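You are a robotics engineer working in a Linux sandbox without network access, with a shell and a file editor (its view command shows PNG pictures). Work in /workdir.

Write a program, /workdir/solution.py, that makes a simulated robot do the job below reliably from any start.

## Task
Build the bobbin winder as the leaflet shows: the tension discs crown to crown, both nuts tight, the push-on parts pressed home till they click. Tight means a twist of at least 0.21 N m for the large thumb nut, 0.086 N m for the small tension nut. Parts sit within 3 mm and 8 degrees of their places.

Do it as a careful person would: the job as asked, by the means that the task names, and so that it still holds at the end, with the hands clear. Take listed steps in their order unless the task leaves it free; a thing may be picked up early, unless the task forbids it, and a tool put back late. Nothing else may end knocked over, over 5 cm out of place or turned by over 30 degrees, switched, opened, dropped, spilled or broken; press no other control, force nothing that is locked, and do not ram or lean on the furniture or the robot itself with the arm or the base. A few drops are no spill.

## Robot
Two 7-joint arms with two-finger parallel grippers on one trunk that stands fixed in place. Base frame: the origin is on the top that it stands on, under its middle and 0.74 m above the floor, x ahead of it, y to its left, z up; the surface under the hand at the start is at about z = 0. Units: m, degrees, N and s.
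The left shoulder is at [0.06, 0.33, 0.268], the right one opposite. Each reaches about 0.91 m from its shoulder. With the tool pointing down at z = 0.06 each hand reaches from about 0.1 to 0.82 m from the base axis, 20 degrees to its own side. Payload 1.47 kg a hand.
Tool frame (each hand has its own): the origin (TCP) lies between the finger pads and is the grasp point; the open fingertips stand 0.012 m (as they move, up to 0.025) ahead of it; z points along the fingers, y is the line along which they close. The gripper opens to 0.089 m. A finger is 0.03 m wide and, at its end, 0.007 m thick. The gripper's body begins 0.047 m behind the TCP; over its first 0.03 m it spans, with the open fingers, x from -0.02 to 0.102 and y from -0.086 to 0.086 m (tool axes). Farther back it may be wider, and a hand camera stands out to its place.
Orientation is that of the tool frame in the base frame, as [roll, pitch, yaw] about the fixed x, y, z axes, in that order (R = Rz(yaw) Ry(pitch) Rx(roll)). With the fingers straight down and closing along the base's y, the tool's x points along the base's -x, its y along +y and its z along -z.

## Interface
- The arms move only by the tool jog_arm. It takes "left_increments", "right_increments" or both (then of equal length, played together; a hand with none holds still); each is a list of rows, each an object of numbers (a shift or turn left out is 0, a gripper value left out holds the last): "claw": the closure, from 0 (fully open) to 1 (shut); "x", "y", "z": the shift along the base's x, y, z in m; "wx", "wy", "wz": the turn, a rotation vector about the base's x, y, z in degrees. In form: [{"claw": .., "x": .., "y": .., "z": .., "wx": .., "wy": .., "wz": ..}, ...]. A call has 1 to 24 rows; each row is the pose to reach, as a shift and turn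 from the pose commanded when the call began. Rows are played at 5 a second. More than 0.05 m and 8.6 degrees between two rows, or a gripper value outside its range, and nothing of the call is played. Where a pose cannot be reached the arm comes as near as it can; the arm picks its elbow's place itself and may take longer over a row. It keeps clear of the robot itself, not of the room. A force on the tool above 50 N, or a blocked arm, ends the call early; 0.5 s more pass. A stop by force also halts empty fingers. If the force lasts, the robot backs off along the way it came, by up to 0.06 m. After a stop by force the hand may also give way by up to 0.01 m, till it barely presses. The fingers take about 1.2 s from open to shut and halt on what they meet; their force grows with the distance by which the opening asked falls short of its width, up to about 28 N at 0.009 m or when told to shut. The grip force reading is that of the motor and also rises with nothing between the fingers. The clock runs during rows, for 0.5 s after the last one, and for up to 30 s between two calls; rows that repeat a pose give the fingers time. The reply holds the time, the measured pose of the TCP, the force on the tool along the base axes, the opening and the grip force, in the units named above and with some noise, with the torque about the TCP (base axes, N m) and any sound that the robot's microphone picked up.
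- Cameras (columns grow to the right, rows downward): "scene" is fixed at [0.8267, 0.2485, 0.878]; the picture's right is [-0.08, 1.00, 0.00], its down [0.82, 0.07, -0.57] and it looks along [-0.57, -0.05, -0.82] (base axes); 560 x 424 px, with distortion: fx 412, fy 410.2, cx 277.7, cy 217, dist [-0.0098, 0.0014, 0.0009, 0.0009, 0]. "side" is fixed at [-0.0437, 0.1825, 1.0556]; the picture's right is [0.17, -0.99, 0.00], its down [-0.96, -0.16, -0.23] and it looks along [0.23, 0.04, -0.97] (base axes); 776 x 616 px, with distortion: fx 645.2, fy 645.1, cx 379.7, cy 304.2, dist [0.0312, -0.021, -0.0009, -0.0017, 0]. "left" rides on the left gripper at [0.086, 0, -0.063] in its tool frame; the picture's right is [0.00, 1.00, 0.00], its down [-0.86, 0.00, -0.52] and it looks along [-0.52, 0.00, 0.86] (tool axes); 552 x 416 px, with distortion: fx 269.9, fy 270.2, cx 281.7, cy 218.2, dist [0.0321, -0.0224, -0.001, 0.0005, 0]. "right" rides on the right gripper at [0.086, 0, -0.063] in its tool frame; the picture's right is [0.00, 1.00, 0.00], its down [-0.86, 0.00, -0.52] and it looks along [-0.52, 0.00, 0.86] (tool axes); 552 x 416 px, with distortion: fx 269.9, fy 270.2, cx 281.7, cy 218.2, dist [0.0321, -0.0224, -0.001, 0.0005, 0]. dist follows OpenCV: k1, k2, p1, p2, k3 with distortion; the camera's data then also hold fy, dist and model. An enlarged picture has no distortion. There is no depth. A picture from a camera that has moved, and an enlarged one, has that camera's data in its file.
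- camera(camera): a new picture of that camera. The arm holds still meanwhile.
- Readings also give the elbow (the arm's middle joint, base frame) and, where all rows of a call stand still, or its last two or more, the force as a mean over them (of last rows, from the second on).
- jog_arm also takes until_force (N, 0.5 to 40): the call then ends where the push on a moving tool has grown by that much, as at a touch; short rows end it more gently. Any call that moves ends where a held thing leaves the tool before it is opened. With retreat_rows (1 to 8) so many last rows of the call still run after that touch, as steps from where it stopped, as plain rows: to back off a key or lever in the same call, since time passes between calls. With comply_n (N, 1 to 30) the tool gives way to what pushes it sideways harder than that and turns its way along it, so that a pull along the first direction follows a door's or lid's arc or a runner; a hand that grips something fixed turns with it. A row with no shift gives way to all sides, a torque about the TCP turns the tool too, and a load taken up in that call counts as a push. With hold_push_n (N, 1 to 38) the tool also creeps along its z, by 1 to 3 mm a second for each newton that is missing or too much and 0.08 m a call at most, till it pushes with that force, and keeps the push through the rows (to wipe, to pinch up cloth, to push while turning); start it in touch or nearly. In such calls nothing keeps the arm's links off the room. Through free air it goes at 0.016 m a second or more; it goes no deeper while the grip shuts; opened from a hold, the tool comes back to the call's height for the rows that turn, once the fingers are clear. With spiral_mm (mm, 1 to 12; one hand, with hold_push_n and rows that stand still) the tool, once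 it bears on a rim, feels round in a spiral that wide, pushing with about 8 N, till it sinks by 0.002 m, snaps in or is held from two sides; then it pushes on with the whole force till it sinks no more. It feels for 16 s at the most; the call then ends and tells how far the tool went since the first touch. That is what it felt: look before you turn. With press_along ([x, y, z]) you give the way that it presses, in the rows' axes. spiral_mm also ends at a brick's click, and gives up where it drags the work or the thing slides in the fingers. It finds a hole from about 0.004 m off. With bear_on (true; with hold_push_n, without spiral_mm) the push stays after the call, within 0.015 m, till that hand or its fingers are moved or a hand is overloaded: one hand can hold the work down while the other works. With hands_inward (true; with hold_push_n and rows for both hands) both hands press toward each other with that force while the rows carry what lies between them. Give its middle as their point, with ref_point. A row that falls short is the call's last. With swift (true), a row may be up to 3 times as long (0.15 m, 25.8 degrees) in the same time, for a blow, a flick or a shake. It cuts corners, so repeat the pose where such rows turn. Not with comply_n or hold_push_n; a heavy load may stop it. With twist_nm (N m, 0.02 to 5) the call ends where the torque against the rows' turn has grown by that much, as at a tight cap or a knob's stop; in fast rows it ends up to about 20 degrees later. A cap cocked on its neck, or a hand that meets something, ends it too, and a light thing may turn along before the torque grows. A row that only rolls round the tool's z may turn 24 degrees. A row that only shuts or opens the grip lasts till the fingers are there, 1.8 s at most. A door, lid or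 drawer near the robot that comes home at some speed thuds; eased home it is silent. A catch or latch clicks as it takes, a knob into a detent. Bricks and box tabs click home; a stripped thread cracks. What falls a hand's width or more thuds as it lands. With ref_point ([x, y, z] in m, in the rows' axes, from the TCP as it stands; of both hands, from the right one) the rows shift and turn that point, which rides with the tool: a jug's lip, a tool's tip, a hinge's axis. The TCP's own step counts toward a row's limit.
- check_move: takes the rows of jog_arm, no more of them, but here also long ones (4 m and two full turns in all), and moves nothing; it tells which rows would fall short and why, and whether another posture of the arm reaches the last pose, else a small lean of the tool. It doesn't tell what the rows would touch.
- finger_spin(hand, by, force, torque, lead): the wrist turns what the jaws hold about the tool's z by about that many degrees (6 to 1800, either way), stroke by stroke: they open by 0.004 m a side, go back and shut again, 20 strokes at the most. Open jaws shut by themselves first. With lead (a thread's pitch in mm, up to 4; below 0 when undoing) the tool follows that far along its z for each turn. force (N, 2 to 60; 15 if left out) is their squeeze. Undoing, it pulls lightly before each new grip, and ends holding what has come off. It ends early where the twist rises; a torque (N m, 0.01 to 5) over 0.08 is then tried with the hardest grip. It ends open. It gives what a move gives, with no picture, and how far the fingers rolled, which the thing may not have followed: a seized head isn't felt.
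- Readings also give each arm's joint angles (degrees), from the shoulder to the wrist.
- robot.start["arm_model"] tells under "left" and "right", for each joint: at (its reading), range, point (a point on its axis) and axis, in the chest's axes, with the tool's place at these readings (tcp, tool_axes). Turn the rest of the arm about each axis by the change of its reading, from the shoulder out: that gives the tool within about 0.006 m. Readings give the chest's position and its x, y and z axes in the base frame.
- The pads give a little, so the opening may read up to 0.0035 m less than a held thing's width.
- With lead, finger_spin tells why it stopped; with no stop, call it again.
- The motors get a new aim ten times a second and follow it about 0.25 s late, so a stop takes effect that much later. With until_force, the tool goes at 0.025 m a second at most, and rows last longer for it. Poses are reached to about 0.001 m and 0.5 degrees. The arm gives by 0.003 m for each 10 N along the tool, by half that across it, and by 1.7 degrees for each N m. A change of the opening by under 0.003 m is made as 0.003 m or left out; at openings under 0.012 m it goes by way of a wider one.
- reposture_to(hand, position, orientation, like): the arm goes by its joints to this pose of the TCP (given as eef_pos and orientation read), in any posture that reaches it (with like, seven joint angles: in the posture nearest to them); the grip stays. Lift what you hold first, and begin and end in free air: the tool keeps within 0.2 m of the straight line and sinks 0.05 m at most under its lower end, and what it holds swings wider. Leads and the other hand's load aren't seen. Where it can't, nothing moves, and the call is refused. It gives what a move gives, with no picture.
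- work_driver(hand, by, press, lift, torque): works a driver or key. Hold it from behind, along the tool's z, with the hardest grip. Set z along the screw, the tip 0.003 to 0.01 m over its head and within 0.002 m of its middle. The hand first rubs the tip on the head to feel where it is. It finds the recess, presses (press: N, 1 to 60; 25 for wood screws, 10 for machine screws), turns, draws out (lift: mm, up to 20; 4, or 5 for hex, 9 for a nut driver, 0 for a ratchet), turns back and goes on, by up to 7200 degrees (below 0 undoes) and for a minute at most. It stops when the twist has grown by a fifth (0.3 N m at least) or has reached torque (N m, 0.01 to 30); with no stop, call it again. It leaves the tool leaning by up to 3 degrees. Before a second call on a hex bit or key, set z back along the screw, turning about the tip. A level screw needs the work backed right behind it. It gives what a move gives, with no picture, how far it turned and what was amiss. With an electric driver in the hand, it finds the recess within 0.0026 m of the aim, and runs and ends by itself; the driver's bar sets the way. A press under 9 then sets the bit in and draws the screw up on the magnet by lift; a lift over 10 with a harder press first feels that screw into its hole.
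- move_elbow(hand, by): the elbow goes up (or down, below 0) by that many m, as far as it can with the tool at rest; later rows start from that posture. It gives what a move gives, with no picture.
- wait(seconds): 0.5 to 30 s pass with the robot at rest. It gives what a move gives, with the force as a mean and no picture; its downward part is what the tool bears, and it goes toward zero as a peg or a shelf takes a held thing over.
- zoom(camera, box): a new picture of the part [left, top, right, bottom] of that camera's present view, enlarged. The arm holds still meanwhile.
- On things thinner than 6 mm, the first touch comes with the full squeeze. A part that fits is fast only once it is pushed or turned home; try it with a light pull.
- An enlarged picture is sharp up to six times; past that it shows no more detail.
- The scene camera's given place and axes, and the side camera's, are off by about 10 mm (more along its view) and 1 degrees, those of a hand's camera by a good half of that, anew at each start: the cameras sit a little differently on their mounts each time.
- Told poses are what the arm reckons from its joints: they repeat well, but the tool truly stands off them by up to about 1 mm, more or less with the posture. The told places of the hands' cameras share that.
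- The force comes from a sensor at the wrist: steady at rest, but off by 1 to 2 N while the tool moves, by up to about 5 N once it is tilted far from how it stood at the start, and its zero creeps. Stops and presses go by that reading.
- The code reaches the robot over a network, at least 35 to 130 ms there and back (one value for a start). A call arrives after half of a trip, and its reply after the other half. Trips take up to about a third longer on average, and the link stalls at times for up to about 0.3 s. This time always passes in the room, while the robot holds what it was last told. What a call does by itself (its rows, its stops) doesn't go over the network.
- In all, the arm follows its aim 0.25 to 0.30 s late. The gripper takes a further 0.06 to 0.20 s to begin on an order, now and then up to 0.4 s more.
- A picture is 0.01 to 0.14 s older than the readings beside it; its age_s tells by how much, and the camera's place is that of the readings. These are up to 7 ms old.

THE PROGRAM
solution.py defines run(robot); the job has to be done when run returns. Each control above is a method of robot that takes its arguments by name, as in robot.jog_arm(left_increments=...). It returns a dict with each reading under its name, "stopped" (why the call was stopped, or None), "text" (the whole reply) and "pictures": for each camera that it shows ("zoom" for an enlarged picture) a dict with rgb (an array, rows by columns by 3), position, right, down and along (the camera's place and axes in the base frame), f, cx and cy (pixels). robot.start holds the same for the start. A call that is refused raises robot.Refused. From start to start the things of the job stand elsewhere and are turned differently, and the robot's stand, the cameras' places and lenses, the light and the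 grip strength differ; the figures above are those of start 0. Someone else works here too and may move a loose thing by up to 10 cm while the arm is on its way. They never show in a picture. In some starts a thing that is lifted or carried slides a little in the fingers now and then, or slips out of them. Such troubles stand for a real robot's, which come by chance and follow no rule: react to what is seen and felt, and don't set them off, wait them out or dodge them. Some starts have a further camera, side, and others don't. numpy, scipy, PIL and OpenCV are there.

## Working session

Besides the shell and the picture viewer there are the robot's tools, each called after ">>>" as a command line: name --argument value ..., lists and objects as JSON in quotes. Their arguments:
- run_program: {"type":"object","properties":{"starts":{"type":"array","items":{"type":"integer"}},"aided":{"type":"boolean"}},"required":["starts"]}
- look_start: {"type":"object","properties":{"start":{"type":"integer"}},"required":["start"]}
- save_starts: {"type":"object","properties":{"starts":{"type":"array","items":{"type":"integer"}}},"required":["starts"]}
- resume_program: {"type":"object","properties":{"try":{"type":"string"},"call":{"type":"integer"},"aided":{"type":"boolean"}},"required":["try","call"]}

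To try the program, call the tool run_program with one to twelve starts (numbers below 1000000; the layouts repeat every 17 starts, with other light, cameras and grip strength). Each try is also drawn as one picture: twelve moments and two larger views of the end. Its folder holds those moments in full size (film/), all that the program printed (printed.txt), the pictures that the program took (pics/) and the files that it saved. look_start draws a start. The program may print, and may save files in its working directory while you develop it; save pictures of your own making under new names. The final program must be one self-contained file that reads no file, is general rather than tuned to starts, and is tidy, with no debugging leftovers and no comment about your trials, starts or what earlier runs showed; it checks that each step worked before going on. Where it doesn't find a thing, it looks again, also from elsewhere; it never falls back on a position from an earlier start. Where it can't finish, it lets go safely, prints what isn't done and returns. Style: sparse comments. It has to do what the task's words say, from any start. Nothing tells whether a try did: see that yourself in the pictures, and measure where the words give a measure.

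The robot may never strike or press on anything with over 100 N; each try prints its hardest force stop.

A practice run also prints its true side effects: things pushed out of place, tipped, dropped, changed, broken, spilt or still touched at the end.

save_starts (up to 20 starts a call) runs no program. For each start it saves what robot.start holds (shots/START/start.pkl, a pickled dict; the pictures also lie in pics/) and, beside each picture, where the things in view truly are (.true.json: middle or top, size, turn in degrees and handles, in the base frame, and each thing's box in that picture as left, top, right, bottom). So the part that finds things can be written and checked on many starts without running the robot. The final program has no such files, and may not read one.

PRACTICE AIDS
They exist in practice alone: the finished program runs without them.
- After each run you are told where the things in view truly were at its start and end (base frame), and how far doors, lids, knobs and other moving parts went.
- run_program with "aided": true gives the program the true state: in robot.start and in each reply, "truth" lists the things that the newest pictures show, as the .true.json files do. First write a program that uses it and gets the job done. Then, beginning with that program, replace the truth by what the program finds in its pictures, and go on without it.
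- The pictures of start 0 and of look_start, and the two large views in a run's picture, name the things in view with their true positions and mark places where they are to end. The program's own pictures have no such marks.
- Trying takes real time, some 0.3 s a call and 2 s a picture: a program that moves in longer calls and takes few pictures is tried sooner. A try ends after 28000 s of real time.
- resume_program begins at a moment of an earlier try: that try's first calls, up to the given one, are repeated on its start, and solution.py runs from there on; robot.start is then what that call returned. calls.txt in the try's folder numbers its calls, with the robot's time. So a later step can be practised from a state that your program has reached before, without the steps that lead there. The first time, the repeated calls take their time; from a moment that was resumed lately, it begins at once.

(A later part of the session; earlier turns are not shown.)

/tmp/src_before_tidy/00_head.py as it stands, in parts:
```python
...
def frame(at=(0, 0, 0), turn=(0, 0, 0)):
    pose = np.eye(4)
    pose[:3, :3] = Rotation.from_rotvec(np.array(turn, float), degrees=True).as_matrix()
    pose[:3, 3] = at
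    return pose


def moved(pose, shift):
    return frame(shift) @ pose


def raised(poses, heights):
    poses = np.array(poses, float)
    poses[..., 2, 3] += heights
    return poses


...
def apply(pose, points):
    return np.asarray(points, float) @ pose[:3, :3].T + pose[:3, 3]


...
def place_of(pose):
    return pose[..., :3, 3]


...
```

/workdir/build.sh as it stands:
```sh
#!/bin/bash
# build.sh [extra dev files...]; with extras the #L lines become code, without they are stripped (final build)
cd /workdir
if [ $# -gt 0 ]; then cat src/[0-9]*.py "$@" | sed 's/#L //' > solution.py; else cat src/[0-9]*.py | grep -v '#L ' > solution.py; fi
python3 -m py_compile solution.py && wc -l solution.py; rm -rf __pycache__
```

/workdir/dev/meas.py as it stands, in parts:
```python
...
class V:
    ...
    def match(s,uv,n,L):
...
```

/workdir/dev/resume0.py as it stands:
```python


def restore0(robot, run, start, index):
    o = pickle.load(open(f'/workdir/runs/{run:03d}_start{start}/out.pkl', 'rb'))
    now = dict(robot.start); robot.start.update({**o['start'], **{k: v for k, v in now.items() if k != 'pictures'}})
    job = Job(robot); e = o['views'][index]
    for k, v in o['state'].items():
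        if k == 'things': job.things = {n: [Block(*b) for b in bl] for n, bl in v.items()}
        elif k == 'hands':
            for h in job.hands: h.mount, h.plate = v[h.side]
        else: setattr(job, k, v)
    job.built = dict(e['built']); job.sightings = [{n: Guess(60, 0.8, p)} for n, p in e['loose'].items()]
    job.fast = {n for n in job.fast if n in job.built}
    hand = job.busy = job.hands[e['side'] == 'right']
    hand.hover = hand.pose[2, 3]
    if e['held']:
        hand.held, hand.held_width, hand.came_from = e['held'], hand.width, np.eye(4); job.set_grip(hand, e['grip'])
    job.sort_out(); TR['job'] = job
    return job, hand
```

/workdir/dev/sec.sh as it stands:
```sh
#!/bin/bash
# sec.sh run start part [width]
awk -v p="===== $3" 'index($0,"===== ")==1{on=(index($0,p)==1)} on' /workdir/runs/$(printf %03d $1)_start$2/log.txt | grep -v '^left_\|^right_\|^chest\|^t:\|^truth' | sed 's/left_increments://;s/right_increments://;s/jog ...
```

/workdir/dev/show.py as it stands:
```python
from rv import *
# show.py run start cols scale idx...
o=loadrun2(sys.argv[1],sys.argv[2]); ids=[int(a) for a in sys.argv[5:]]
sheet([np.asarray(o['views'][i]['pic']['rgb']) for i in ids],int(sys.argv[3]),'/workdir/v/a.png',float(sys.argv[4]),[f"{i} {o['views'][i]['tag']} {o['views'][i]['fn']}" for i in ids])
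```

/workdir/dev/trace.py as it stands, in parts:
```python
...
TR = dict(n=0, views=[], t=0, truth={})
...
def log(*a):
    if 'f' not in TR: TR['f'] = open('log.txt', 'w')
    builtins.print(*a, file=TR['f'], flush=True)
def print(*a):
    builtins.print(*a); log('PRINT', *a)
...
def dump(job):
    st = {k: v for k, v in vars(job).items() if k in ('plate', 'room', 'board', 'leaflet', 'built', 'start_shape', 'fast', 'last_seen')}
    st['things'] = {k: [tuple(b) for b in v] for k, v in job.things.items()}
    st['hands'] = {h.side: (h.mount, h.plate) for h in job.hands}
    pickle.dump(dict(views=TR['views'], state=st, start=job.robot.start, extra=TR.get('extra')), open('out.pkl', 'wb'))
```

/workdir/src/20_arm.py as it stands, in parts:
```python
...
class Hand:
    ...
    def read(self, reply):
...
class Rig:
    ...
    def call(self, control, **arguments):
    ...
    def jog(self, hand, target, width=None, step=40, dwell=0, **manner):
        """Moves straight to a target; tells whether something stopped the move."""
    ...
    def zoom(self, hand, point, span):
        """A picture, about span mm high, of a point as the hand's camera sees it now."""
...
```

>>> resume_program --try "039_start47" --call 758 --aided true

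```text
start 47: the program ran to its end; ended at 1293 s after 70 calls; force stops 1, the hardest at 50 N; side effects: none; picture: runs/040_start47/film.png
truly, at the start (base frame, m): axle bush middle [0.358, 0.186, 0.012], turned -108.0 degrees; drive wheel middle [0.304, 0.4, 0.013], turned 160.0 degrees; flat washer middle [0.18, 0.01, 0.021], turned -90.0 degrees; bobbin spindle middle [0.339, 0.242, 0.018], turned 180.0 degrees; steel bobbin middle [0.303, 0.541, 0.006], turned 52.0 degrees; tension disc middle [0.18, -0.045, 0.022], turned -90.0 degrees; tension disc middle [0.18, -0.1, 0.022], turned -90.0 degrees; tension spring middle [0.275, -0.063, 0.019], turned -84.0 degrees; felt pad middle [0.235, 0.01, 0.022], turned -90.0 degrees; mint thread spool middle [0.324, 0.072, 0.028], turned -125.0 degrees; large thumb nut middle [0.108, 0.103, 0.008], turned -20.0 degrees; rubber tyre middle [0.235, -0.1, 0.024], turned -90.0 degrees; small tension nut middle [0.111, 0.186, 0.006], turned 59.0 degrees; guide post middle [0.38, 0.121, 0.007], turned -14.0 degrees; spool pin middle [0.29, 0.01, 0.047], turned -90.0 degrees; spool stopper middle [0.29, -0.1, 0.027], turned -90.0 degrees
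truly, at the end (base frame, m): axle bush middle [0.215, 0.27, 0.03], turned -129.0 degrees; drive wheel middle [0.216, 0.269, 0.031], turned -89.0 degrees; flat washer middle [0.215, 0.27, 0.043], turned -116.0 degrees; bobbin spindle middle [0.215, 0.201, 0.034], turned 131.0 degrees; steel bobbin middle [0.215, 0.201, 0.044], turned -26.0 degrees; tension disc middle [0.183, 0.148, 0.026], turned -121.0 degrees; tension disc middle [0.226, -0.147, 0.002], turned -12.0 degrees; tension spring middle [0.275, -0.063, 0.019], turned -84.0 degrees; felt pad middle [0.235, 0.01, 0.022], turned -90.0 degrees; mint thread spool middle [0.324, 0.072, 0.028], turned -125.0 degrees; large thumb nut middle [0.215, 0.27, 0.052], turned -58.0 degrees; crank knob middle [0.217, 0.227, 0.044], turned -61.0 degrees; rubber tyre middle [0.215, 0.201, 0.022], turned -178.0 degrees; small tension nut middle [0.111, 0.186, 0.006], turned 59.0 degrees; guide post middle [0.38, 0.121, 0.007], turned -14.0 degrees; spool pin middle [0.29, 0.01, 0.047], turned -90.0 degrees
A none touch 24.5 F 0.4 -> w 0.0 z 28.5 F 1.1; lifted w 0.0
B -1 touch 24.7 F 2.7 -> w 0.0 z 28.3 F 9.5; lifted w 0.0
C narrow touch 25.0 F -0.2 -> w 0.0 z 28.4 F 6.4; lifted w 0.0
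D narrow -1 touch 25.1 F 2.6 -> w 0.0 z 28.5 F 2.2; lifted w 0.0
E push 4 touch 25.1 F 0.0 -> w 0.0 z 28.4 F 3.8; lifted w 0.0
F -2.5 touch 25.1 F 4.3 -> w 0.0 z 28.4 F 9.6; lifted w 0.0
G +0.4 touch 24.9 F 0.2 -> w 0.0 z 28.4 F 5.7; lifted w 0.0
```

```bash
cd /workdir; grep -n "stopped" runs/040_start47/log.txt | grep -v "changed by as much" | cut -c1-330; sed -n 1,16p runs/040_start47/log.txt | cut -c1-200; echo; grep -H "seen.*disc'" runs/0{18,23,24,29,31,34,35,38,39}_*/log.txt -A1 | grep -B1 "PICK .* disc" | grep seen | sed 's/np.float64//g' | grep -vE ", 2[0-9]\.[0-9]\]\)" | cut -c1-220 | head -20
```

```text
9:  [1217.8] jog_arm left_increments:3r:claw=1.00 -> [ 226.4 -155.4   28.5] w0.0 F [0.2 0.9 1.1]  stopped in row 2 (left hand): the held thing left the tool; the commanded pose is now the  | 
10:  [1218.7] jog_arm left_increments:5r:z=15.00 -> [ 226.5 -155.4   34.2] w0.0 F [ 0.3  0.6 -0.2]  stopped in row 3 (left hand): the held thing left the tool; the commanded pose is now the  | 
22:  [1230.9] jog_arm left_increments:5r:z=15.00 -> [ 227.  -154.1   35.6] w0.0 F [ 0.4  0.2 -0.2]  stopped in row 5 (left hand): the held thing left the tool; the commanded pose is now the  | 
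34:  [1243.2] jog_arm left_increments:5r:z=15.00 -> [ 228.  -153.5   35.7] w0.0 F [-0.1  0.6 -0.4]  stopped in row 4 (left hand): the held thing left the tool; the commanded pose is now the  | 
45:  [1253.5] jog_arm left_increments:3r:claw=1.00 -> [ 228.3 -153.1   28.5] w0.0 F [0.6 1.4 2.2]  stopped in row 2 (left hand): the force on the tool passed its limit at 50 N (the readings | stops so far: 1, the hardest at 50 N
46:  [1254.5] jog_arm left_increments:5r:z=15.00 -> [ 228.1 -153.4   36.1] w0.0 F [-0.4  0.1  0.1]  stopped in row 3 (left hand): the held thing left the tool; the commanded pose is now the  | stops so far: 1, the hardest at 50 N
58:  [1266.6] jog_arm left_increments:5r:z=15.00 -> [ 226.5 -153.6   35.2] w0.0 F [ 0.1  0.5 -0.1]  stopped in row 4 (left hand): the held thing left the tool; the commanded pose is now the  | stops so far: 1, the hardest at 50 N
70:  [1278.9] jog_arm left_increments:5r:z=15.00 -> [ 226.5 -152.4   35.4] w0.0 F [0.2 0.2 0.1]  stopped in row 5 (left hand): the held thing left the tool; the commanded pose is now the  | stops so far: 1, the hardest at 50 N
82:  [1291.1] jog_arm left_increments:6r:z=15.00 -> [ 225.6 -149.4   34.8] w0.0 F [ 0.1  0.2 -0.2]  stopped in row 4 (left hand): the held thing left the tool; the commanded pose is now the  | stops so far: 1, the hardest at 50 N
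  [1209.9] jog_arm left_increments:2r:z=41.20 claw=0.58 -> [ 225.8 -153.6   69.8] w37.2 F [ 0.4  0.4 -0.3]   | 
  [1211.0] wait seconds:0.5 -> [ 225.9 -153.9   69.7] w37.2 F [ 0.4  0.4 -0.2]   | 
  view 0 left at [ 226. -154.    0.] 90
disc [ 226. -154.    2.] 0
  [1212.2] jog_arm left_increments:1r:x=0.30 y=-0.10 z=-36.20 claw=0.58 -> [ 226.2 -154.    33.6] w37.2 F [ 0.3  0.1 -0.3]   | 
  [1213.1] jog_arm left_increments:1r:z=-5.00 -> [ 226.1 -154.3   28.7] w37.2 F [ 0.3  0.3 -0.1]   | 
  [1215.3] jog_arm left_increments:7r:z=-7.00 until_force:3 -> [ 226.2 -154.2   24.5] w37.2 F [0.3 0.6 0.7]  stopped in row 7 (left hand): the force on the tool changed by as much as was asked; the c 
  [1216.3] jog_arm left_increments:2r: -> [ 226.2 -154.3   24.5] w37.2 F [0.2 0.6 0.4]   | 
  [1217.8] jog_arm left_increments:3r:claw=1.00 -> [ 226.4 -155.4   28.5] w0.0 F [0.2 0.9 1.1]  stopped in row 2 (left hand): the held thing left the tool; the commanded pose is now the  | 
  [1218.7] jog_arm left_increments:5r:z=15.00 -> [ 226.5 -155.4   34.2] w0.0 F [ 0.3  0.6 -0.2]  stopped in row 3 (left hand): the held thing left the tool; the commanded pose is now the  | 
PRINT A none touch 24.5 F 0.4 -> w 0.0 z 28.5 F 1.1; lifted w 0.0
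  [1220.4] jog_arm left_increments:2r:claw=0.58 -> [ 226.5 -155.5   34. ] w36.8 F [ 0.3  0.5 -0.4]   | 
  [1221.3] jog_arm left_increments:1r:z=35.80 claw=0.58 -> [ 226.  -154.6   69.7] w36.8 F [0.4 0.3 0. ]   | 
  [1222.4] wait seconds:0.5 -> [ 226.1 -155.3   69.9] w36.8 F [ 0.5  0.2 -0.4]   | 
  view 1 left at [ 226. -155.    0.] 90
disc [ 227. -154.    2.] 0

runs/039_start47/log.txt:   seen [177. -58.  21.] [('lower disc', 63, (0.83), 30, [177.1, -56.9, 19.8]), ('upper disc', 23, (0.68), 27, [177.3, -56.6, 19.0])]
runs/039_start47/log.txt:   seen [ 224. -154.    3.] [('upper disc', 53, (0.81), 180, [225.4, -154.0, 1.5])]
runs/039_start47/log.txt:   seen [ 225. -154.    1.] [('upper disc', 59, (0.86), 180, [225.8, -154.0, 1.5])]
runs/039_start47/log.txt:   seen [ 221. -156.    1.] [('upper disc', 51, (0.78), 180, [220.9, -155.7, 1.5])]
runs/039_start47/log.txt:   seen [ 234. -159.    1.] [('upper disc', 55, (0.82), 180, [234.4, -158.5, 1.5])]
runs/039_start47/log.txt:   seen [ 247. -159.    1.] [('upper disc', 57, (0.84), 180, [246.5, -159.5, 1.5])]
runs/039_start47/log.txt:   seen [ 255. -160.    1.] [('upper disc', 52, (0.79), 180, [255.1, -159.8, 1.5])]
runs/039_start47/log.txt:   seen [ 258. -161.    1.] [('upper disc', 52, (0.8), 180, [257.6, -160.5, 1.5])]
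runs/039_start47/log.txt:   seen [ 267. -161.    1.] [('upper disc', 46, (0.75), 180, [266.7, -161.7, 1.5])]
runs/039_start47/log.txt:   seen [ 275. -164.    1.] [('upper disc', 53, (0.8), 180, [275.3, -164.7, 1.5])]
runs/039_start47/log.txt:   seen [ 287. -165.    1.] [('upper disc', 49, (0.78), 180, [287.3, -164.9, 1.5])]
runs/039_start47/log.txt:   seen [ 288. -166.    1.] [('upper disc', 50, (0.79), 180, [288.2, -165.8, 1.5])]
runs/039_start47/log.txt:   seen [ 297. -167.    1.] [('upper disc', 47, (0.75), 180, [296.8, -166.5, 1.5])]
runs/039_start47/log.txt:   seen [ 295. -167.    1.] [('upper disc', 52, (0.79), 180, [294.5, -167.3, 1.5])]
runs/039_start47/log.txt:   seen [ 304. -167.    1.] [('upper disc', 46, (0.75), 180, [304.4, -167.5, 1.5])]
runs/039_start47/log.txt:   seen [ 316. -168.    1.] [('upper disc', 51, (0.79), 180, [316.0, -167.7, 1.5])]
runs/039_start47/log.txt:   seen [ 323. -168.    1.] [('upper disc', 45, (0.74), 180, [323.7, -168.0, 1.5])]
```

```bash
cd /workdir; dev/sec.sh 39 47 "lower disc" 200 | grep -vE "view|\[\]" | sed -n 10,40p | sed 's/np.float64//g'; cd dev; python3 show.py 40 47 4 0.55 0 1 2 3
```

```text
 [1063.1] jog 3r:claw=1.00 -> [180.2 -45.6 41.4] w25.6 F [0.5 0.5 1. ] | 
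 [1064.2] wait seconds:0.5 -> [180.2 -45.6 41.4] w25.6 F [0.4 0.4 1.1] | 
GRIP lower disc rest [ 0.23 0. 0.03 -0.04 -0.04 0. ] 0.81
 truth-est (tool axes) tension disc [-0.75 0.62 -0.03] 0 0
 [1065.4] jog 2r:z=6.00 -> [180. -45.8 47.3] w25.6 F [0.3 0.2 0.5] | 
 [1066.5] jog 2r:z=62.00 -> [179.5 -45.7 109.8] w25.6 F [0.1 0.4 0.3] | 
 [1067.6] reposture_to hand:right like:[67, -20, 0, 159, 0, 42, -153] -> [179.6 -45.4 109.7] w25.6 F [0.3 0.3 0.6] dq 0.0 | 
DROP lower disc [179.25 -45.78 88.27] turn 0
 [1068.9] jog 1r:claw=0.63 -> [179.6 -45.4 109.7] w32.8 F [0.2 0.2 0.7] | 
PRINT MISHAP 1068.9 the lower disc was dropped
 [1070.3] jog 2r:claw=0.54 -> [179.6 -45.4 109.6] w40.8 F [0.3 0.3 0.7] | 
 [1072.3] reposture_to hand:right like:[75, -43, 0, 149, 0, 74, -135] -> [128.6 -75.3 252.6] w40.8 F [0.5 0.4 0.9] dq 0.0 | 
 [1074.2] jog 2r:claw=0.00 -> [128.7 -75.3 252.5] w88.4 F [0.4 0.5 0.8] | 
 [1075.3] wait seconds:0.5 -> [128.7 -75.3 252.5] w88.4 F [0.5 0.4 0.9] | 
 seen [172. -58. 20.] [('lower disc', 50, (0.68), 25, [176.8, -57.7, 20.9]), ('upper disc', 24, (0.69), 27, [177.8, -56.9, 18.2])]
 [1080.8] jog 2r:claw=0.58 -> [128.7 -75.3 252.4] w37.2 F [0.4 0.5 0.7] | 
 [1083.0] reposture_to hand:right like:[105, -44, -40, 173, -69, 42, -111] -> [173.9 -57.4 111.4] w37.2 F [1. 0.1 0.5] dq 3.0 | 
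 [1084.3] wait seconds:0.5 -> [174.1 -57.5 111.5] w37.2 F [0.8 0.1 0.5] | 
 seen [177. -58. 21.] [('lower disc', 63, (0.83), 30, [177.1, -56.9, 19.8]), ('upper disc', 23, (0.68), 27, [177.3, -56.6, 19.0])]
PICK lower disc right cost 7.2 lean 25 off [ 0.3 0.94 -1.13] [8.62 1.8 3.59] grip [ 8.15 0. 22.93]
 [1087.0] jog 2r:claw=0.58 -> [320.5 399.8 420.2] w37.2 F [ 0.4 0.2 -0.2] | 
 [1089.9] reposture_to hand:right like:[71, -32, -40, 113, -20, 92, -70] -> [ 407.5 -237.3 379.8] w37.2 F [0.1 0.3 0.4] dq 3.0 | 
 [1092.2] reposture_to hand:left like:[83, 15, 0, 119, -20, 71, -30] -> [175. -59.2 109.5] w37.2 F [ 0.4 -0.8 -0.9] dq 4.0 | 
 [1093.4] wait seconds:0.5 -> [175.7 -59.3 109.9] w37.2 F [ 0.3 -0.8 -0.7] | 
 seen [177. -57. 20.] [('lower disc', 65, (0.84), 28, [176.7, -57.0, 20.1]), ('upper disc', 28, (0.76), 28, [177.1, -56.6, 18.9])]
PICK lower disc left cost 6.4 lean 30 off [-0.37 -0.16 0.28] [-1.53 0.86 -0.08] grip [ 8.43 0. 22.2 ]
 [1094.9] jog 2r:x=-0.03 y=0.46 z=-46.75 wx=-1.53 wy=0.86 wz=-0.08 -> [175.5 -58.6 62.5] w37.2 F [ 0.4 -0.8 -0.4] | 
 [1096.6] jog 5r:z=-17.88 until_force:4 -> [175.5 -58.8 45.5] w37.2 F [ 0.3 -0.9 -0.6] | 
 [1098.8] jog 6r:z=-5.62 until_force:3 -> [175.7 -59.1 40.8] w37.2 F [ 0.4 -0.8 0. ] stopped in row 6 (left hand): the force on the tool changed by as much as was asked; the c | 
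 [1099.6] jog 1r:z=1.02 -> [175.5 -58.8 41.6] w37.2 F [ 0.3 -1. -0.7] | 
 [1101.5] jog 3r:claw=1.00 -> [175.5 -58.9 41.6] w26.0 F [ 0.2 -1.1 -0.5] | 
```

```bash
cd /workdir; cat > dev/x_pinch.py <<'E'


def run(robot):
    job, hand = restore0(robot, 39, 47, 179)
    hand.aim = hand.pose
    top = raised(hand.aim, 0)
    def centre():
        job.jog(hand, raised(hand.aim, 70 - hand.aim[2, 3]), 37)
        job.zoom(hand, place_of(hand.pose) * [1, 1, 0], 90)
        t = [t for t in TR['last']['truth'] if 'disc' in t['name'] and t['centre'][2] < 0.01][0]
        at = 1000 * np.array(t['centre']); log('disc', at, t)
        return at
    def attempt(label, ask, after, lean=0, aside=0, roll=0):
        at = centre()
        pose = top @ frame(turn=lean * Y) @ frame(turn=roll * X)
        pose = moved(pose, at + 4 * Z - apply(pose, (aside, 0, 25)))
        job.jog(hand, raised(pose, 6), 30); job.jog(hand, raised(pose, 1))
        job.jog(hand, raised(pose, -9), step=1, until_force=3)
        touch = hand.pose[2, 3]
        job.jog(hand, raised(hand.aim, after), dwell=1)
        f = hand.force[2]
        job.jog(hand, hand.aim, ask, dwell=3)
        w, z, f2, g = hand.width, hand.pose[2, 3], hand.force[2], TR['last']['left_finger_force']
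        job.jog(hand, raised(hand.aim, 15), step=3)
        w2 = hand.width
        job.zoom(hand, apply(hand.pose, 25 * Z), 50)
        t = [t['centre'][2] for t in TR['last']['truth'] if 'disc' in t['name'] and t['centre'][1] < -0.1]
        print(label, 'touch %.1f F %.1f -> w %.1f z %.1f F %.1f grip %.1f; lifted w %.1f' % (touch, f, w, z, f2, g, w2), t)
        job.jog(hand, raised(hand.aim, -14), step=3)
        job.jog(hand, hand.aim, 37, dwell=1)
    try:
        attempt('25.5', 25.5, 0)
        attempt('25', 25, 0)
        attempt('24.3', 24.3, 0)
        attempt('23', 23, 0)
        attempt('25 -0.7', 25, -0.7)
        attempt('25 lean 8', 25, 0, 8, -12)
        attempt('25 lean -8', 25, 0, -8, 12)
        attempt('25 lean 8 other', 25, 0, 8, 12)
    finally:
        dump(job)
E
./build.sh dev/trace.py dev/resume0.py dev/x_pinch.py
```

```text
2357 solution.py
```

>>> resume_program --try "039_start47" --call 758 --aided true

```text
start 47: the program ran to its end; ended at 1334 s after 104 calls; force stops 0; side effects: none; picture: runs/041_start47/film.png
truly, at the start (base frame, m): axle bush middle [0.358, 0.186, 0.012], turned -108.0 degrees; drive wheel middle [0.304, 0.4, 0.013], turned 160.0 degrees; flat washer middle [0.18, 0.01, 0.021], turned -90.0 degrees; bobbin spindle middle [0.339, 0.242, 0.018], turned 180.0 degrees; steel bobbin middle [0.303, 0.541, 0.006], turned 52.0 degrees; tension disc middle [0.18, -0.045, 0.022], turned -90.0 degrees; tension disc middle [0.18, -0.1, 0.022], turned -90.0 degrees; tension spring middle [0.275, -0.063, 0.019], turned -84.0 degrees; felt pad middle [0.235, 0.01, 0.022], turned -90.0 degrees; mint thread spool middle [0.324, 0.072, 0.028], turned -125.0 degrees; large thumb nut middle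 [0.108, 0.103, 0.008], turned -20.0 degrees; rubber tyre middle [0.235, -0.1, 0.024], turned -90.0 degrees; small tension nut middle [0.111, 0.186, 0.006], turned 59.0 degrees; guide post middle [0.38, 0.121, 0.007], turned -14.0 degrees; spool pin middle [0.29, 0.01, 0.047], turned -90.0 degrees; spool stopper middle [0.29, -0.1, 0.027], turned -90.0 degrees
truly, at the end (base frame, m): drive wheel middle [0.216, 0.269, 0.031], turned -89.0 degrees; flat washer middle [0.215, 0.27, 0.043], turned -116.0 degrees; bobbin spindle middle [0.215, 0.201, 0.034], turned 131.0 degrees; steel bobbin middle [0.215, 0.201, 0.044], turned -26.0 degrees; tension disc middle [0.183, 0.148, 0.026], turned -121.0 degrees; tension disc middle [0.227, -0.152, 0.002], turned -5.0 degrees; tension spring middle [0.275, -0.063, 0.019], turned -84.0 degrees; felt pad middle [0.235, 0.01, 0.022], turned -90.0 degrees; mint thread spool middle [0.324, 0.072, 0.028], turned -125.0 degrees; large thumb nut middle [0.215, 0.27, 0.052], turned -58.0 degrees; crank knob middle [0.217, 0.227, 0.044], turned -61.0 degrees; rubber tyre middle [0.215, 0.201, 0.022], turned -178.0 degrees; small tension nut middle [0.111, 0.186, 0.006], turned 59.0 degrees; guide post middle [0.38, 0.121, 0.007], turned -14.0 degrees; spool pin middle [0.29, 0.01, 0.047], turned -90.0 degrees; spool stopper middle [0.29, -0.1, 0.027], turned -90.0 degrees
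25.5 touch 25.1 F 0.2 -> w 25.6 z 25.3 F 0.7 grip 0.0; lifted w 25.6 [0.017]
25 touch 25.1 F -0.1 -> w 25.6 z 25.3 F 0.6 grip 0.6; lifted w 25.6 [0.002]
24.3 touch 25.1 F 0.2 -> w 24.0 z 26.4 F 2.5 grip 0.3; lifted w 24.0 [0.002]
23 touch 25.3 F 0.4 -> w 23.2 z 26.6 F 2.6 grip 0.4; lifted w 22.8 [0.002]
25 -0.7 touch 25.2 F 2.4 -> w 25.2 z 25.4 F 2.6 grip 0.4; lifted w 24.8 [0.002]
25 lean 8 touch 26.9 F 0.2 -> w 24.8 z 27.1 F 0.8 grip 0.3; lifted w 24.8 [0.002]
25 lean -8 touch 35.0 F 0.3 -> w 24.8 z 35.2 F 0.7 grip 0.3; lifted w 24.8 [0.002]
25 lean 8 other touch 37.3 F 2.6 -> w 25.6 z 38.3 F 4.2 grip 0.2; lifted w 25.2 [0.002]
```

```bash
cd /workdir; python3 - <<'E'
s=open('dev/x_pinch.py').read()
a=s.index("        job.jog(hand, raised(hand.aim, 15), step=3)"); b=s.index("    finally:")
s=s[:a]+'''        job.jog(hand, raised(hand.aim, 4), step=1)
        def where():
            job.zoom(hand, apply(hand.pose, 25 * Z), 50)
            return [t['centre'][2] for t in TR['last']['truth'] if 'disc' in t['name'] and t['centre'][1] < -0.1]
        t = [where()]
        if t[0] and t[0][0] > 0.004:
            job.jog(hand, moved(hand.aim, -40 * Y), step=8); job.jog(hand, moved(hand.aim, 40 * Y), step=8)
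            job.call('wait', seconds=3)
            t.append(where())
        print(label, 'touch %.1f F %.1f -> w %.1f z %.1f F %.1f grip %.1f; lifted w %.1f' % (touch, f, w, z, f2, g, hand.width), t)
        job.jog(hand, raised(hand.aim, -3), step=3)
        job.jog(hand, hand.aim, 37, dwell=1)
    try:
        for after in (0, -1.2, 0, -2.5):
            for ask in (25.9, 25.7, 25.5, 25.3, 25.1, 24.8):
                attempt(f'{ask} {after}', ask, after)
'''+s[b:]
open('dev/x_pinch.py','w').write(s)
E
./build.sh dev/trace.py dev/resume0.py dev/x_pinch.py; grep -m1 "^disc" runs/041_start47/log.txt
```

```text
2357 solution.py
disc [ 226. -154.    2.] {'name': 'tension disc', 'centre': [0.226, -0.154, 0.002], 'size': [0.026, 0.025, 0.004], 'yaw': 0.0, 'tilt': 0, 'foot_top_z': [0.0, 0.004]}
```

>>> resume_program --try "039_start47" --call 758 --aided true

```text
start 47: the program ran to its end; ended at 1577 s after 316 calls; force stops 0; side effects: none; picture: runs/042_start47/film.png
truly, at the start (base frame, m): axle bush middle [0.358, 0.186, 0.012], turned -108.0 degrees; drive wheel middle [0.304, 0.4, 0.013], turned 160.0 degrees; flat washer middle [0.18, 0.01, 0.021], turned -90.0 degrees; bobbin spindle middle [0.339, 0.242, 0.018], turned 180.0 degrees; steel bobbin middle [0.303, 0.541, 0.006], turned 52.0 degrees; tension disc middle [0.18, -0.045, 0.022], turned -90.0 degrees; tension disc middle [0.18, -0.1, 0.022], turned -90.0 degrees; tension spring middle [0.275, -0.063, 0.019], turned -84.0 degrees; felt pad middle [0.235, 0.01, 0.022], turned -90.0 degrees; mint thread spool middle [0.324, 0.072, 0.028], turned -125.0 degrees; large thumb nut middle [0.108, 0.103, 0.008], turned -20.0 degrees; rubber tyre middle [0.235, -0.1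, 0.024], turned -90.0 degrees; small tension nut middle [0.111, 0.186, 0.006], turned 59.0 degrees; guide post middle [0.38, 0.121, 0.007], turned -14.0 degrees; spool pin middle [0.29, 0.01, 0.047], turned -90.0 degrees; spool stopper middle [0.29, -0.1, 0.027], turned -90.0 degrees
truly, at the end (base frame, m): drive wheel middle [0.216, 0.269, 0.031], turned -89.0 degrees; flat washer middle [0.215, 0.27, 0.043], turned -116.0 degrees; bobbin spindle middle [0.215, 0.201, 0.034], turned 131.0 degrees; steel bobbin middle [0.215, 0.201, 0.044], turned -26.0 degrees; tension disc middle [0.183, 0.148, 0.026], turned -121.0 degrees; tension disc middle [0.219, -0.152, 0.002], turned -12.0 degrees; tension spring middle [0.275, -0.063, 0.019], turned -84.0 degrees; felt pad middle [0.235, 0.01, 0.022], turned -90.0 degrees; mint thread spool middle [0.324, 0.072, 0.028], turned -125.0 degrees; large thumb nut middle [0.215, 0.27, 0.052], turned -58.0 degrees; crank knob middle [0.217, 0.227, 0.044], turned -61.0 degrees; rubber tyre middle [0.215, 0.201, 0.022], turned -178.0 degrees; small tension nut middle [0.111, 0.186, 0.006], turned 59.0 degrees; guide post middle [0.38, 0.121, 0.007], turned -14.0 degrees; spool pin middle [0.29, 0.01, 0.047], turned -90.0 degrees; spool stopper middle [0.29, -0.1, 0.027], turned -90.0 degrees
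25.9 0 touch 25.1 F 0.0 -> w 26.4 z 25.3 F 0.4 grip 0.0; lifted w 26.0 [[0.002]]
25.7 0 touch 25.1 F 0.1 -> w 25.6 z 25.3 F 0.8 grip 0.5; lifted w 25.6 [[0.006], [0.005]]
25.5 0 touch 25.1 F -0.2 -> w 25.6 z 25.3 F 0.3 grip 0.6; lifted w 25.2 [[0.002]]
25.3 0 touch 25.0 F -0.2 -> w 25.6 z 25.2 F 0.4 grip 0.4; lifted w 25.2 [[0.002]]
25.1 0 touch 25.0 F -0.1 -> w 25.6 z 25.2 F 0.6 grip 0.0; lifted w 25.2 [[0.002]]
24.8 0 touch 25.1 F 0.2 -> w 24.8 z 25.9 F 2.4 grip 1.1; lifted w 24.4 [[0.002]]
25.9 -1.2 touch 25.0 F 2.6 -> w 26.4 z 25.1 F 3.1 grip 0.0; lifted w 26.4 [[0.002]]
25.7 -1.2 touch 25.2 F 2.6 -> w 24.0 z 26.2 F 4.3 grip 1.0; lifted w 26.8 [[0.002]]
25.5 -1.2 touch 25.0 F 2.6 -> w 22.4 z 26.6 F 5.9 grip 6.2; lifted w 25.6 [[0.002]]
25.3 -1.2 touch 25.2 F 2.5 -> w 24.4 z 25.4 F 3.2 grip 4.2; lifted w 25.6 [[0.002]]
25.1 -1.2 touch 25.3 F 2.2 -> w 24.4 z 25.5 F 2.7 grip 4.8; lifted w 25.6 [[0.002]]
24.8 -1.2 touch 25.2 F 2.3 -> w 24.4 z 25.4 F 2.8 grip 4.6; lifted w 25.6 [[0.002]]
25.9 0 touch 25.0 F -0.2 -> w 26.8 z 25.1 F 1.2 grip 0.0; lifted w 25.2 [[0.002]]
25.7 0 touch 25.1 F -0.3 -> w 26.0 z 25.3 F -0.1 grip 0.1; lifted w 26.0 [[0.002]]
25.5 0 touch 25.1 F 0.0 -> w 24.4 z 25.4 F 0.8 grip 3.7; lifted w 25.6 [[0.002]]
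25.3 0 touch 25.0 F 0.0 -> w 24.8 z 25.2 F 0.6 grip 0.0; lifted w 24.8 [[0.002]]
25.1 0 touch 25.1 F 0.3 -> w 24.4 z 25.4 F 0.9 grip 3.8; lifted w 25.6 [[0.002]]
24.8 0 touch 25.0 F 0.2 -> w 24.8 z 25.2 F 0.6 grip 0.0; lifted w 24.8 [[0.002]]
25.9 -2.5 touch 25.2 F 4.3 -> w 24.4 z 25.4 F 6.4 grip 3.8; lifted w 25.6 [[0.002]]
25.7 -2.5 touch 25.2 F 4.0 -> w 26.0 z 25.2 F 4.7 grip 0.1; lifted w 26.0 [[0.002]]
25.5 -2.5 touch 25.0 F 4.1 -> w 24.4 z 25.4 F 4.2 grip 3.1; lifted w 26.0 [[0.002]]
25.3 -2.5 touch 25.1 F 4.3 -> w 24.4 z 25.5 F 4.4 grip 3.6; lifted w 26.0 [[0.002]]
25.1 -2.5 touch 25.0 F 4.3 -> w 24.8 z 25.0 F 6.2 grip 0.2; lifted w 25.2 [[0.002]]
24.8 -2.5 touch 25.2 F 4.3 -> w 24.4 z 25.3 F 4.3 grip 5.0; lifted w 25.2 [[0.002]]
```

```bash
cd /workdir; for p in "large nut" spring stopper; do dev/sec.sh 39 48 "$p" 200 | grep -E "seen.*'$p|MISHAP|DROP|PICK|NUDGE|REARR|EASED|CHECK|GRIP|HOME|PRESSED" | sed 's/np.float64//g' | cut -c1-190; done
```

```text
 seen [241. 218. 8.] [('large nut', 45, (0.53), 0, [240.4, 217.7, 8.4])]
PICK large nut right cost 5.2 lean 0 off [-0.56 -0.42 0. ] [0. 0. 0.] grip [-0. 0. 29.07]
GRIP large nut rest [ 0.05 0.12 0.1 -0.01 0.43 0.02] 0.60
DROP large nut [336.63 220.36 78.11] turn 49
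PRINT MISHAP 450.0 the large nut was dropped
 seen [340. 221. 35.] [('large nut', 72, (0.67), 0, [339.2, 222.3, 35.7])]
 seen [339. 222. 36.] [('large nut', 80, (0.71), 0, [338.9, 221.7, 35.7])]
PICK large nut left cost 2.0 lean 0 off [-0.39 -0.58 -0. ] [ 0. -0. 0.] grip [-0. 0. 29.07]
GRIP large nut rest [-1.11 0.28 0. -0.01 0.58 0.04] 0.57
GRIP large nut [-0.01 0.01 0.03 0.01 0.21 0.02] 0.62
HOME large nut [-0.02 -0.31] 0.77 49
EASED large nut h 9.28 way 11.3 lift 0.0 snaps 0
CHECK large nut [-0.16 -0.11 -1.12 -1.1 -0.05 0. ] 0.81
 seen [161. -8. 19.] [('spring', 76, (0.89), 0, [161.2, -7.5, 19.1])]
PICK spring left cost 5.3 lean 0 off [0.06 0.1 0. ] [ 0. -0. -0.] grip [ 9. 0. 28.23]
GRIP spring rest [ 0.33 0.07 0.02 0.07 0.01 -0.01] 0.68
DROP spring [156.08 20.25 79.59] turn 44
PRINT MISHAP 899.5 the spring was dropped
 seen [198. 49. 20.] [('spring', 28, (0.53), 90, [195.5, 45.5, 18.3])]
 seen [271. 43. 20.] [('spring', 19, (0.52), 90, [274.4, 40.7, 18.3])]
 seen [199. 43. 20.] [('spring', 29, (0.56), 90, [196.5, 44.9, 18.3])]
 seen [202. 46. 20.] [('felt', 35, (0.47), 0, [208.6, 17.9, 22.0]), ('spring', 30, (0.55), 90, [196.4, 45.1, 18.3])]
 seen [198. 43. 20.] [('spring', 38, (0.61), 90, [196.2, 44.8, 18.3])]
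 seen [ 90. -20. 20.] [('spring', 22, (0.46), 0, [90.5, -21.9, 19.1])]
 seen [196. 45. 18.] [('spring', 30, (0.55), 90, [196.6, 42.9, 18.3])]
NUDGE spring [204.61 47.83 48.76] [-34.64 -20. 0. ] lean 0 cost 5.2
 seen [173. 34. 20.] [('spring', 33, (0.55), 0, [169.4, 31.4, 19.1])]
 seen [169. 31. 19.] [('spring', 44, (0.67), 90, [169.2, 30.9, 18.3])]
PICK spring right cost 4.6 lean 0 off [ 0.91 1. -2.7 ] [-45.59 34.7 0. ] grip [ 0. 0. 28.23]
 seen [169. 31. 18.] [('spring', 27, (0.54), 90, [169.1, 29.3, 18.3])]
PICK spring left cost 14.4 lean 45 off [ 0.2 -1.77 0. ] [ -0. 0. -11.16] grip [-3.64 0. 28.68]
 seen [169. 29. 18.] [('spring', 33, (0.56), 90, [169.4, 30.1, 18.3]), ('guide post', 24, (0.56), 90, [184.7, 45.0, 23.3])]
PICK spring left cost 16.6 lean 35 off [-0.03 1.11 -0. ] [-0. 0. 13.96] grip [ 2.63 -0. 27.06]
 seen [169. 30. 18.] [('spring', 28, (0.55), 90, [169.0, 29.2, 18.3])]
PICK spring left cost 12.7 lean 45 off [-0.05 -1.23 0. ] [ -0. 0. -13.02] grip [-3.64 -0. 28.68]
PRINT MISHAP 1215.3 the spring could not be measured
 seen [168. 31. 20.] [('spring', 33, (0.59), 90, [168.8, 31.0, 18.3])]
 seen [169. 31. 18.] [('spring', 42, (0.64), 90, [168.1, 29.5, 18.3])]
PICK spring left cost 15.4 lean 35 off [-0.55 -1.62 -0. ] [ 0. -0. 3.81] grip [ 1.63 0. 27.76]
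GRIP spring rest [-0.06 0.08 0.06 -0. 0.19 -0.04] 0.63
GRIP spring [ 0.02 0. 0.61 -0. 0.16 -0.22] 0.69
HOME spring [ 0.32 -0.04] 0.94 65
EASED spring h 13.70 way 26 lift 14.0 snaps 0
CHECK spring [-0.13 0.17 -0.35 0.52 0.69 -0.01] 0.92
 seen [180. -82. 17.] [('stopper', 126, (0.83), 0, [180.4, -81.3, 16.7])]
PICK stopper left cost 4.8 lean 0 off [ 0.15 0.25 -0. ] [ 0. -0. -0.] grip [ 0. 0. 29.79]
GRIP stopper rest [-0.66 0.09 0.01 0.07 -0.16 0.01] 0.66
DROP stopper [236.57 31.72 80.29] turn 0
PRINT MISHAP 1725.8 the stopper was dropped
 seen [234. 41. 8.] [('stopper', 72, (0.68), 121, [235.4, 53.8, 10.8])]
 seen [235. 54. 11.] [('stopper', 103, (0.92), 121, [235.3, 53.7, 10.8])]
NUDGE stopper [238.43 52.85 49.75] [ 28.28 -28.28 0. ] lean 0 cost 10.2
 seen [265. 39. 20.] [('stopper', 72, (0.84), 121, [239.7, 50.6, 10.8])]
NUDGE stopper [237.16 52.55 49.75] [-34.64 20. 0. ] lean 0 cost 12.5
 seen [256. 35. 8.] [('stopper', 66, (0.82), 180, [239.0, 46.5, 8.3])]
 seen [238. 30. 8.] [('stopper', 69, (0.84), 180, [239.0, 46.5, 8.3])]
 seen [239. 47. 8.] [('stopper', 75, (0.85), 180, [238.7, 45.9, 8.3])]
PICK stopper left cost 14.6 lean 45 off [-0.3 -0.59 -0. ] [ 0. -0. -0.] grip [-6.3 -0. 20.08]
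GRIP stopper rest [0.2 0.22 0.01 0.01 0.06 0.24] 0.69
REARRANGE stopper -> 109.0 [ 68.92 137.38 13.99] range(0, 20, 4)
 seen [329. -11. 8.] [('stopper', 71, (0.86), 180, [323.9, -7.7, 8.3])]
 seen [324. -8. 8.] [('stopper', 87, (0.91), 180, [323.3, -7.6, 8.3])]
PICK stopper right cost 12.0 lean 20 off [-0.57 0.08 -0. ] [-0. 0. 0.] grip [-9.48 -0. 20.89]
GRIP stopper rest [ 0.72 0.07 0.16 0.04 0.08 -0.38] 0.68
REARRANGE stopper -> 109.0 [ 54.73 151.47 13.99] range(0, 20, 4)
PRINT MISHAP 1915.4 the stopper is out of reach
 seen [ 50. 162. 8.] [('stopper', 73, (0.87), 180, [47.4, 167.0, 8.3])]
 seen [ 47. 167. 8.] [('stopper', 72, (0.87), 180, [47.1, 166.6, 8.3])]
 seen [ 47. 167. 8.] [('stopper', 68, (0.79), 180, [47.6, 167.4, 8.3])]
PICK stopper right cost 12.3 lean 55 off [ 0.49 0.85 -0. ] [-0. 0. -0.] grip [-7.2 0. 20.27]
GRIP stopper rest [0.1 0.04 0.09 0.05 0.03 1.56] 0.67
REARRANGE stopper -> 109.0 [139.49 180.03 13.99] range(0, 20, 4)
 seen [361. 5. 8.] [('stopper', 74, (0.86), 121, [362.6, 11.7, 10.8])]
 seen [363. 12. 11.] [('stopper', 77, (0.9), 180, [359.6, 11.0, 8.3])]
PICK stopper right cost 14.6 lean 13 off [-0.2 -0.71 -0.87] [-0.81 49.12 0. ] grip [-10.21 0. 20.37]
 seen [360. 11. 8.] [('stopper', 68, (0.89), 180, [359.0, 11.0, 8.3])]
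PICK stopper right cost 12.1 lean 55 off [-0.57 0.05 0. ] [-0. 0. -0.] grip [-7.2 -0. 20.27]
GRIP stopper rest [ 0.26 -0.09 -0.01 0.02 0.01 1.06] 0.65
REARRANGE stopper -> 120.96375592940136 [ 55.14 151.47 13.19] (0, 2, 4)
 seen [ 50. 149. 8.] [('stopper', 98, (0.92), 121, [59.3, 151.1, 10.8])]
 seen [ 59. 151. 11.] [('stopper', 104, (0.92), 121, [59.6, 151.5, 10.8])]
PICK stopper right cost 10.0 lean 56 off [0.34 0.33 0. ] [ 0.43 -0.42 1. ] grip [-6.63 0. 21.66]
GRIP stopper rest [-0.27 0.08 0.02 -0. -0.27 0.04] 0.66
GRIP stopper [-0.01 0.01 0.04 -0. -0.31 0.15] 0.64
HOME stopper [-1.67 5.94] 0.81 24
EASED stopper h 20.36 way 10.5 lift 0.0 snaps 0
PRINT MISHAP 2167.2 the stopper would not go on
GRIP stopper [-0.06 0.03 -0.13 -0. -0.55 0.14] 0.83
HOME stopper [-6.56 -4.86] 0.47 24
EASED stopper h 1.75 way 10.5 lift 0.0 snaps 1
CHECK stopper [0.19 0.06 1.88 1.86 0.09 0.02] 0.71
```

```bash
cd /workdir; for d in runs/0{24,29,31,34,35,39}_*; do python3 - $d <<'E'
import sys,re
d=sys.argv[1]; L=open(d+'/log.txt').read().split('\n')
def last(p):
    m=[l for l in L if l.startswith(p)]; return m[-1][len(p):].strip() if m else '-'
def vec(s):
    m=re.match(r'\[(.*?)\]',s); return [round(float(x),1) for x in m[1].split()] if m else None
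c=vec(last('CHECK spool pin')); g=vec(last('GRIP spool pin  '))
print(d[5:],'lean',c and c[2:5],'| grip',g and [g[0],g[2],g[3],g[4]],'|',last('EASED spool pin'),'| tip',[vec(last('HOME '+n)) for n in ('felt','spool  ','stopper')])
E
done | cut -c1-200
```

```text
024_start17 lean [0.3, -0.3, -0.1] | grip [-0.0, -0.0, 0.0, -0.0] | h 0.18 way 8 lift 0.0 snaps 1 | tip [[0.0, -0.5], None, [-0.4, -0.6]]
024_start19 lean [0.2, -0.1, 0.2] | grip [-0.0, -0.1, -0.1, 0.0] | h 0.01 way 8 lift 0.0 snaps 1 | tip [[-0.0, -0.7], None, [-0.3, 0.0]]
024_start22 lean [0.6, 0.0, -0.4] | grip [-0.0, 1.3, -0.0, -0.0] | h 1.01 way 8 lift 0.0 snaps 1 | tip [[-0.4, 0.8], None, [0.4, -0.0]]
024_start24 lean [1.0, -0.5, -0.2] | grip [0.0, 0.1, 0.1, -0.0] | h 0.41 way 8 lift 0.0 snaps 1 | tip [[-0.2, -1.1], None, [-0.2, -1.0]]
024_start25 lean [0.2, -0.1, 0.5] | grip [0.0, 0.1, -0.0, -0.0] | h 0.14 way 8 lift 0.0 snaps 1 | tip [[-0.3, 0.3], None, [0.5, 0.4]]
024_start26 lean [1.1, -0.9, -0.3] | grip [-0.0, 0.1, -0.0, 0.0] | h 1.35 way 8 lift 0.0 snaps 1 | tip [[0.6, 0.6], None, [0.3, 0.4]]
024_start27 lean [0.3, 0.0, -0.0] | grip [-0.0, 0.0, 0.0, 0.0] | h 0.44 way 8 lift 0.0 snaps 1 | tip [[0.1, 0.2], None, [0.6, -0.6]]
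024_start29 lean [0.7, -0.3, 0.7] | grip [0.0, 0.2, 0.1, 0.1] | h -0.46 way 8 lift 0.0 snaps 1 | tip [[-0.9, -0.1], None, [0.8, -0.6]]
024_start30 lean [0.1, 0.4, -0.6] | grip [-0.0, 0.1, 0.1, 0.0] | h -0.72 way 8 lift 0.0 snaps 1 | tip [[0.5, -0.1], None, [-1.0, 0.1]]
024_start33 lean [0.7, -1.0, 1.0] | grip [0.0, -0.1, 0.0, -0.0] | h 0.58 way 8 lift 0.0 snaps 1 | tip [[-0.7, -2.9], None, [0.6, -0.0]]
029_start18 lean [-0.1, 0.0, 0.1] | grip [-0.0, 0.1, -0.2, 0.1] | h -0.43 way 8 lift 0.0 snaps 1 | tip [[0.1, 0.0], None, [0.0, -0.1]]
029_start20 lean [0.6, 0.7, -0.3] | grip [-0.0, 0.1, 0.0, -0.0] | h 0.41 way 8 lift 0.0 snaps 1 | tip [[0.7, 0.2], None, [0.0, -0.8]]
029_start21 lean None | grip None | - | tip [None, None, None]
029_start23 lean [0.4, -0.1, 0.1] | grip [0.0, 0.1, -0.0, 0.0] | h 0.13 way 8 lift 0.0 snaps 1 | tip [[-0.2, 0.0], None, [0.1, -0.5]]
029_start28 lean [1.2, 0.4, 0.5] | grip [0.0, 0.1, 0.0, 0.0] | h 0.46 way 8 lift 0.0 snaps 1 | tip [[3.0, -2.8], None, None]
029_start31 lean [1.3, -0.1, -0.2] | grip [0.0, -0.0, -0.0, -0.0] | h 1.19 way 8 lift 0.0 snaps 1 | tip [[0.3, -1.0], None, [-0.4, -0.5]]
029_start32 lean [-0.1, -0.2, 0.4] | grip [0.0, 0.1, -0.0, -0.0] | h -0.09 way 8 lift 0.0 snaps 1 | tip [[-0.4, -0.2], None, [0.5, 0.2]]
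029_start38 lean None | grip None | - | tip [None, None, None]
031_start21 lean [0.9, 0.2, -1.0] | grip [0.0, -0.1, 0.0, -0.1] | h 0.75 way 8 lift 0.0 snaps 1 | tip [[1.8, -0.4], None, [-0.9, -0.7]]
031_start28 lean None | grip None | - | tip [None, None, None]
031_start38 lean [0.4, 0.6, 0.2] | grip [0.0, 0.1, -0.1, -0.0] | h 0.12 way 8 lift 0.0 snaps 1 | tip [[-0.4, 0.4], None, [0.4, 0.7]]
031_start55 lean [1.0, -0.1, -0.0] | grip [-0.0, 0.2, 0.1, 0.1] | h 1.09 way 8 lift 0.0 snaps 1 | tip [[-0.2, -0.4], None, [-0.2, 0.7]]
034_start34 lean [0.6, -2.3, -0.9] | grip [0.0, 0.0, 0.0, 0.0] | h 0.05 way 8 lift 0.0 snaps 1 | tip [[0.7, -3.9], None, [-0.6, -0.7]]
034_start45 lean [0.3, 0.8, -0.4] | grip [-0.0, 0.1, -0.0, -0.0] | h -0.10 way 8 lift 0.0 snaps 1 | tip [[-0.6, 0.4], None, [-0.1, 0.4]]
035_start47 lean [1.0, 0.0, 0.1] | grip [-0.0, 0.1, -0.0, 0.0] | h 1.12 way 8 lift 0.0 snaps 1 | tip [[1.1, -0.8], None, [0.5, -0.1]]
035_start48 lean [0.0, 0.0, -0.1] | grip [0.0, -0.2, 0.0, -0.1] | h 0.02 way 8 lift 0.0 snaps 1 | tip [[0.2, -0.3], None, [0.5, -0.0]]
035_start49 lean [1.0, 0.1, 2.5] | grip [-0.0, 0.1, -0.0, 0.0] | h 0.95 way 8 lift 0.0 snaps 1 | tip [[-4.4, -0.5], None, [1.1, -0.7]]
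035_start50 lean [0.4, 0.1, 0.0] | grip [-0.0, -0.1, -0.0, -0.1] | h 1.22 way 8 lift 0.0 snaps 1 | tip [[-0.0, -1.0], None, [-0.1, 0.1]]
035_start53 lean None | grip None | - | tip [None, None, None]
035_start54 lean None | grip [-0.0, 0.0, -0.0, -0.0] | h 9.10 way 8 lift 0.0 snaps 1 | tip [None, None, None]
035_start56 lean [1.5, 1.4, -2.4] | grip [0.0, 1.4, 0.0, -0.0] | h 0.58 way 8 lift 0.0 snaps 1 | tip [[3.8, 3.6], None, [0.1, -0.5]]
035_start57 lean [0.7, 0.1, -0.2] | grip [-0.0, -0.0, -0.0, 0.0] | h 0.81 way 8 lift 0.0 snaps 1 | tip [[-0.9, 0.8], None, [1.0, -0.4]]
035_start58 lean [0.5, -0.9, 0.0] | grip [0.0, 0.1, 0.0, 0.0] | h -0.26 way 8 lift 0.0 snaps 1 | tip [[-0.1, -0.9], None, [-0.2, -0.0]]
035_start59 lean [0.8, -0.3, 0.3] | grip [-0.0, 0.1, -0.0, 0.0] | h 0.42 way 8 lift 0.0 snaps 1 | tip [[-0.6, 0.4], None, [0.8, -0.3]]
035_start60 lean [0.3, -0.1, 1.2] | grip [-0.0, 0.0, 0.1, 0.0] | h -0.42 way 8 lift 0.0 snaps 1 | tip [[-0.3, 0.0], None, [0.3, -0.2]]
039_start47 lean [1.2, -0.8, -2.4] | grip [0.0, 0.1, -0.0, 0.1] | h -9.20 way 8 lift 0.0 snaps 1 | tip [[-0.5, 1.1], None, [-1.0, 0.7]]
039_start48 lean [0.2, -0.1, 0.0] | grip [0.0, -0.1, 0.0, -0.1] | h 0.06 way 8 lift 0.0 snaps 1 | tip [[0.3, -0.1], None, [-6.6, -4.9]]
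```

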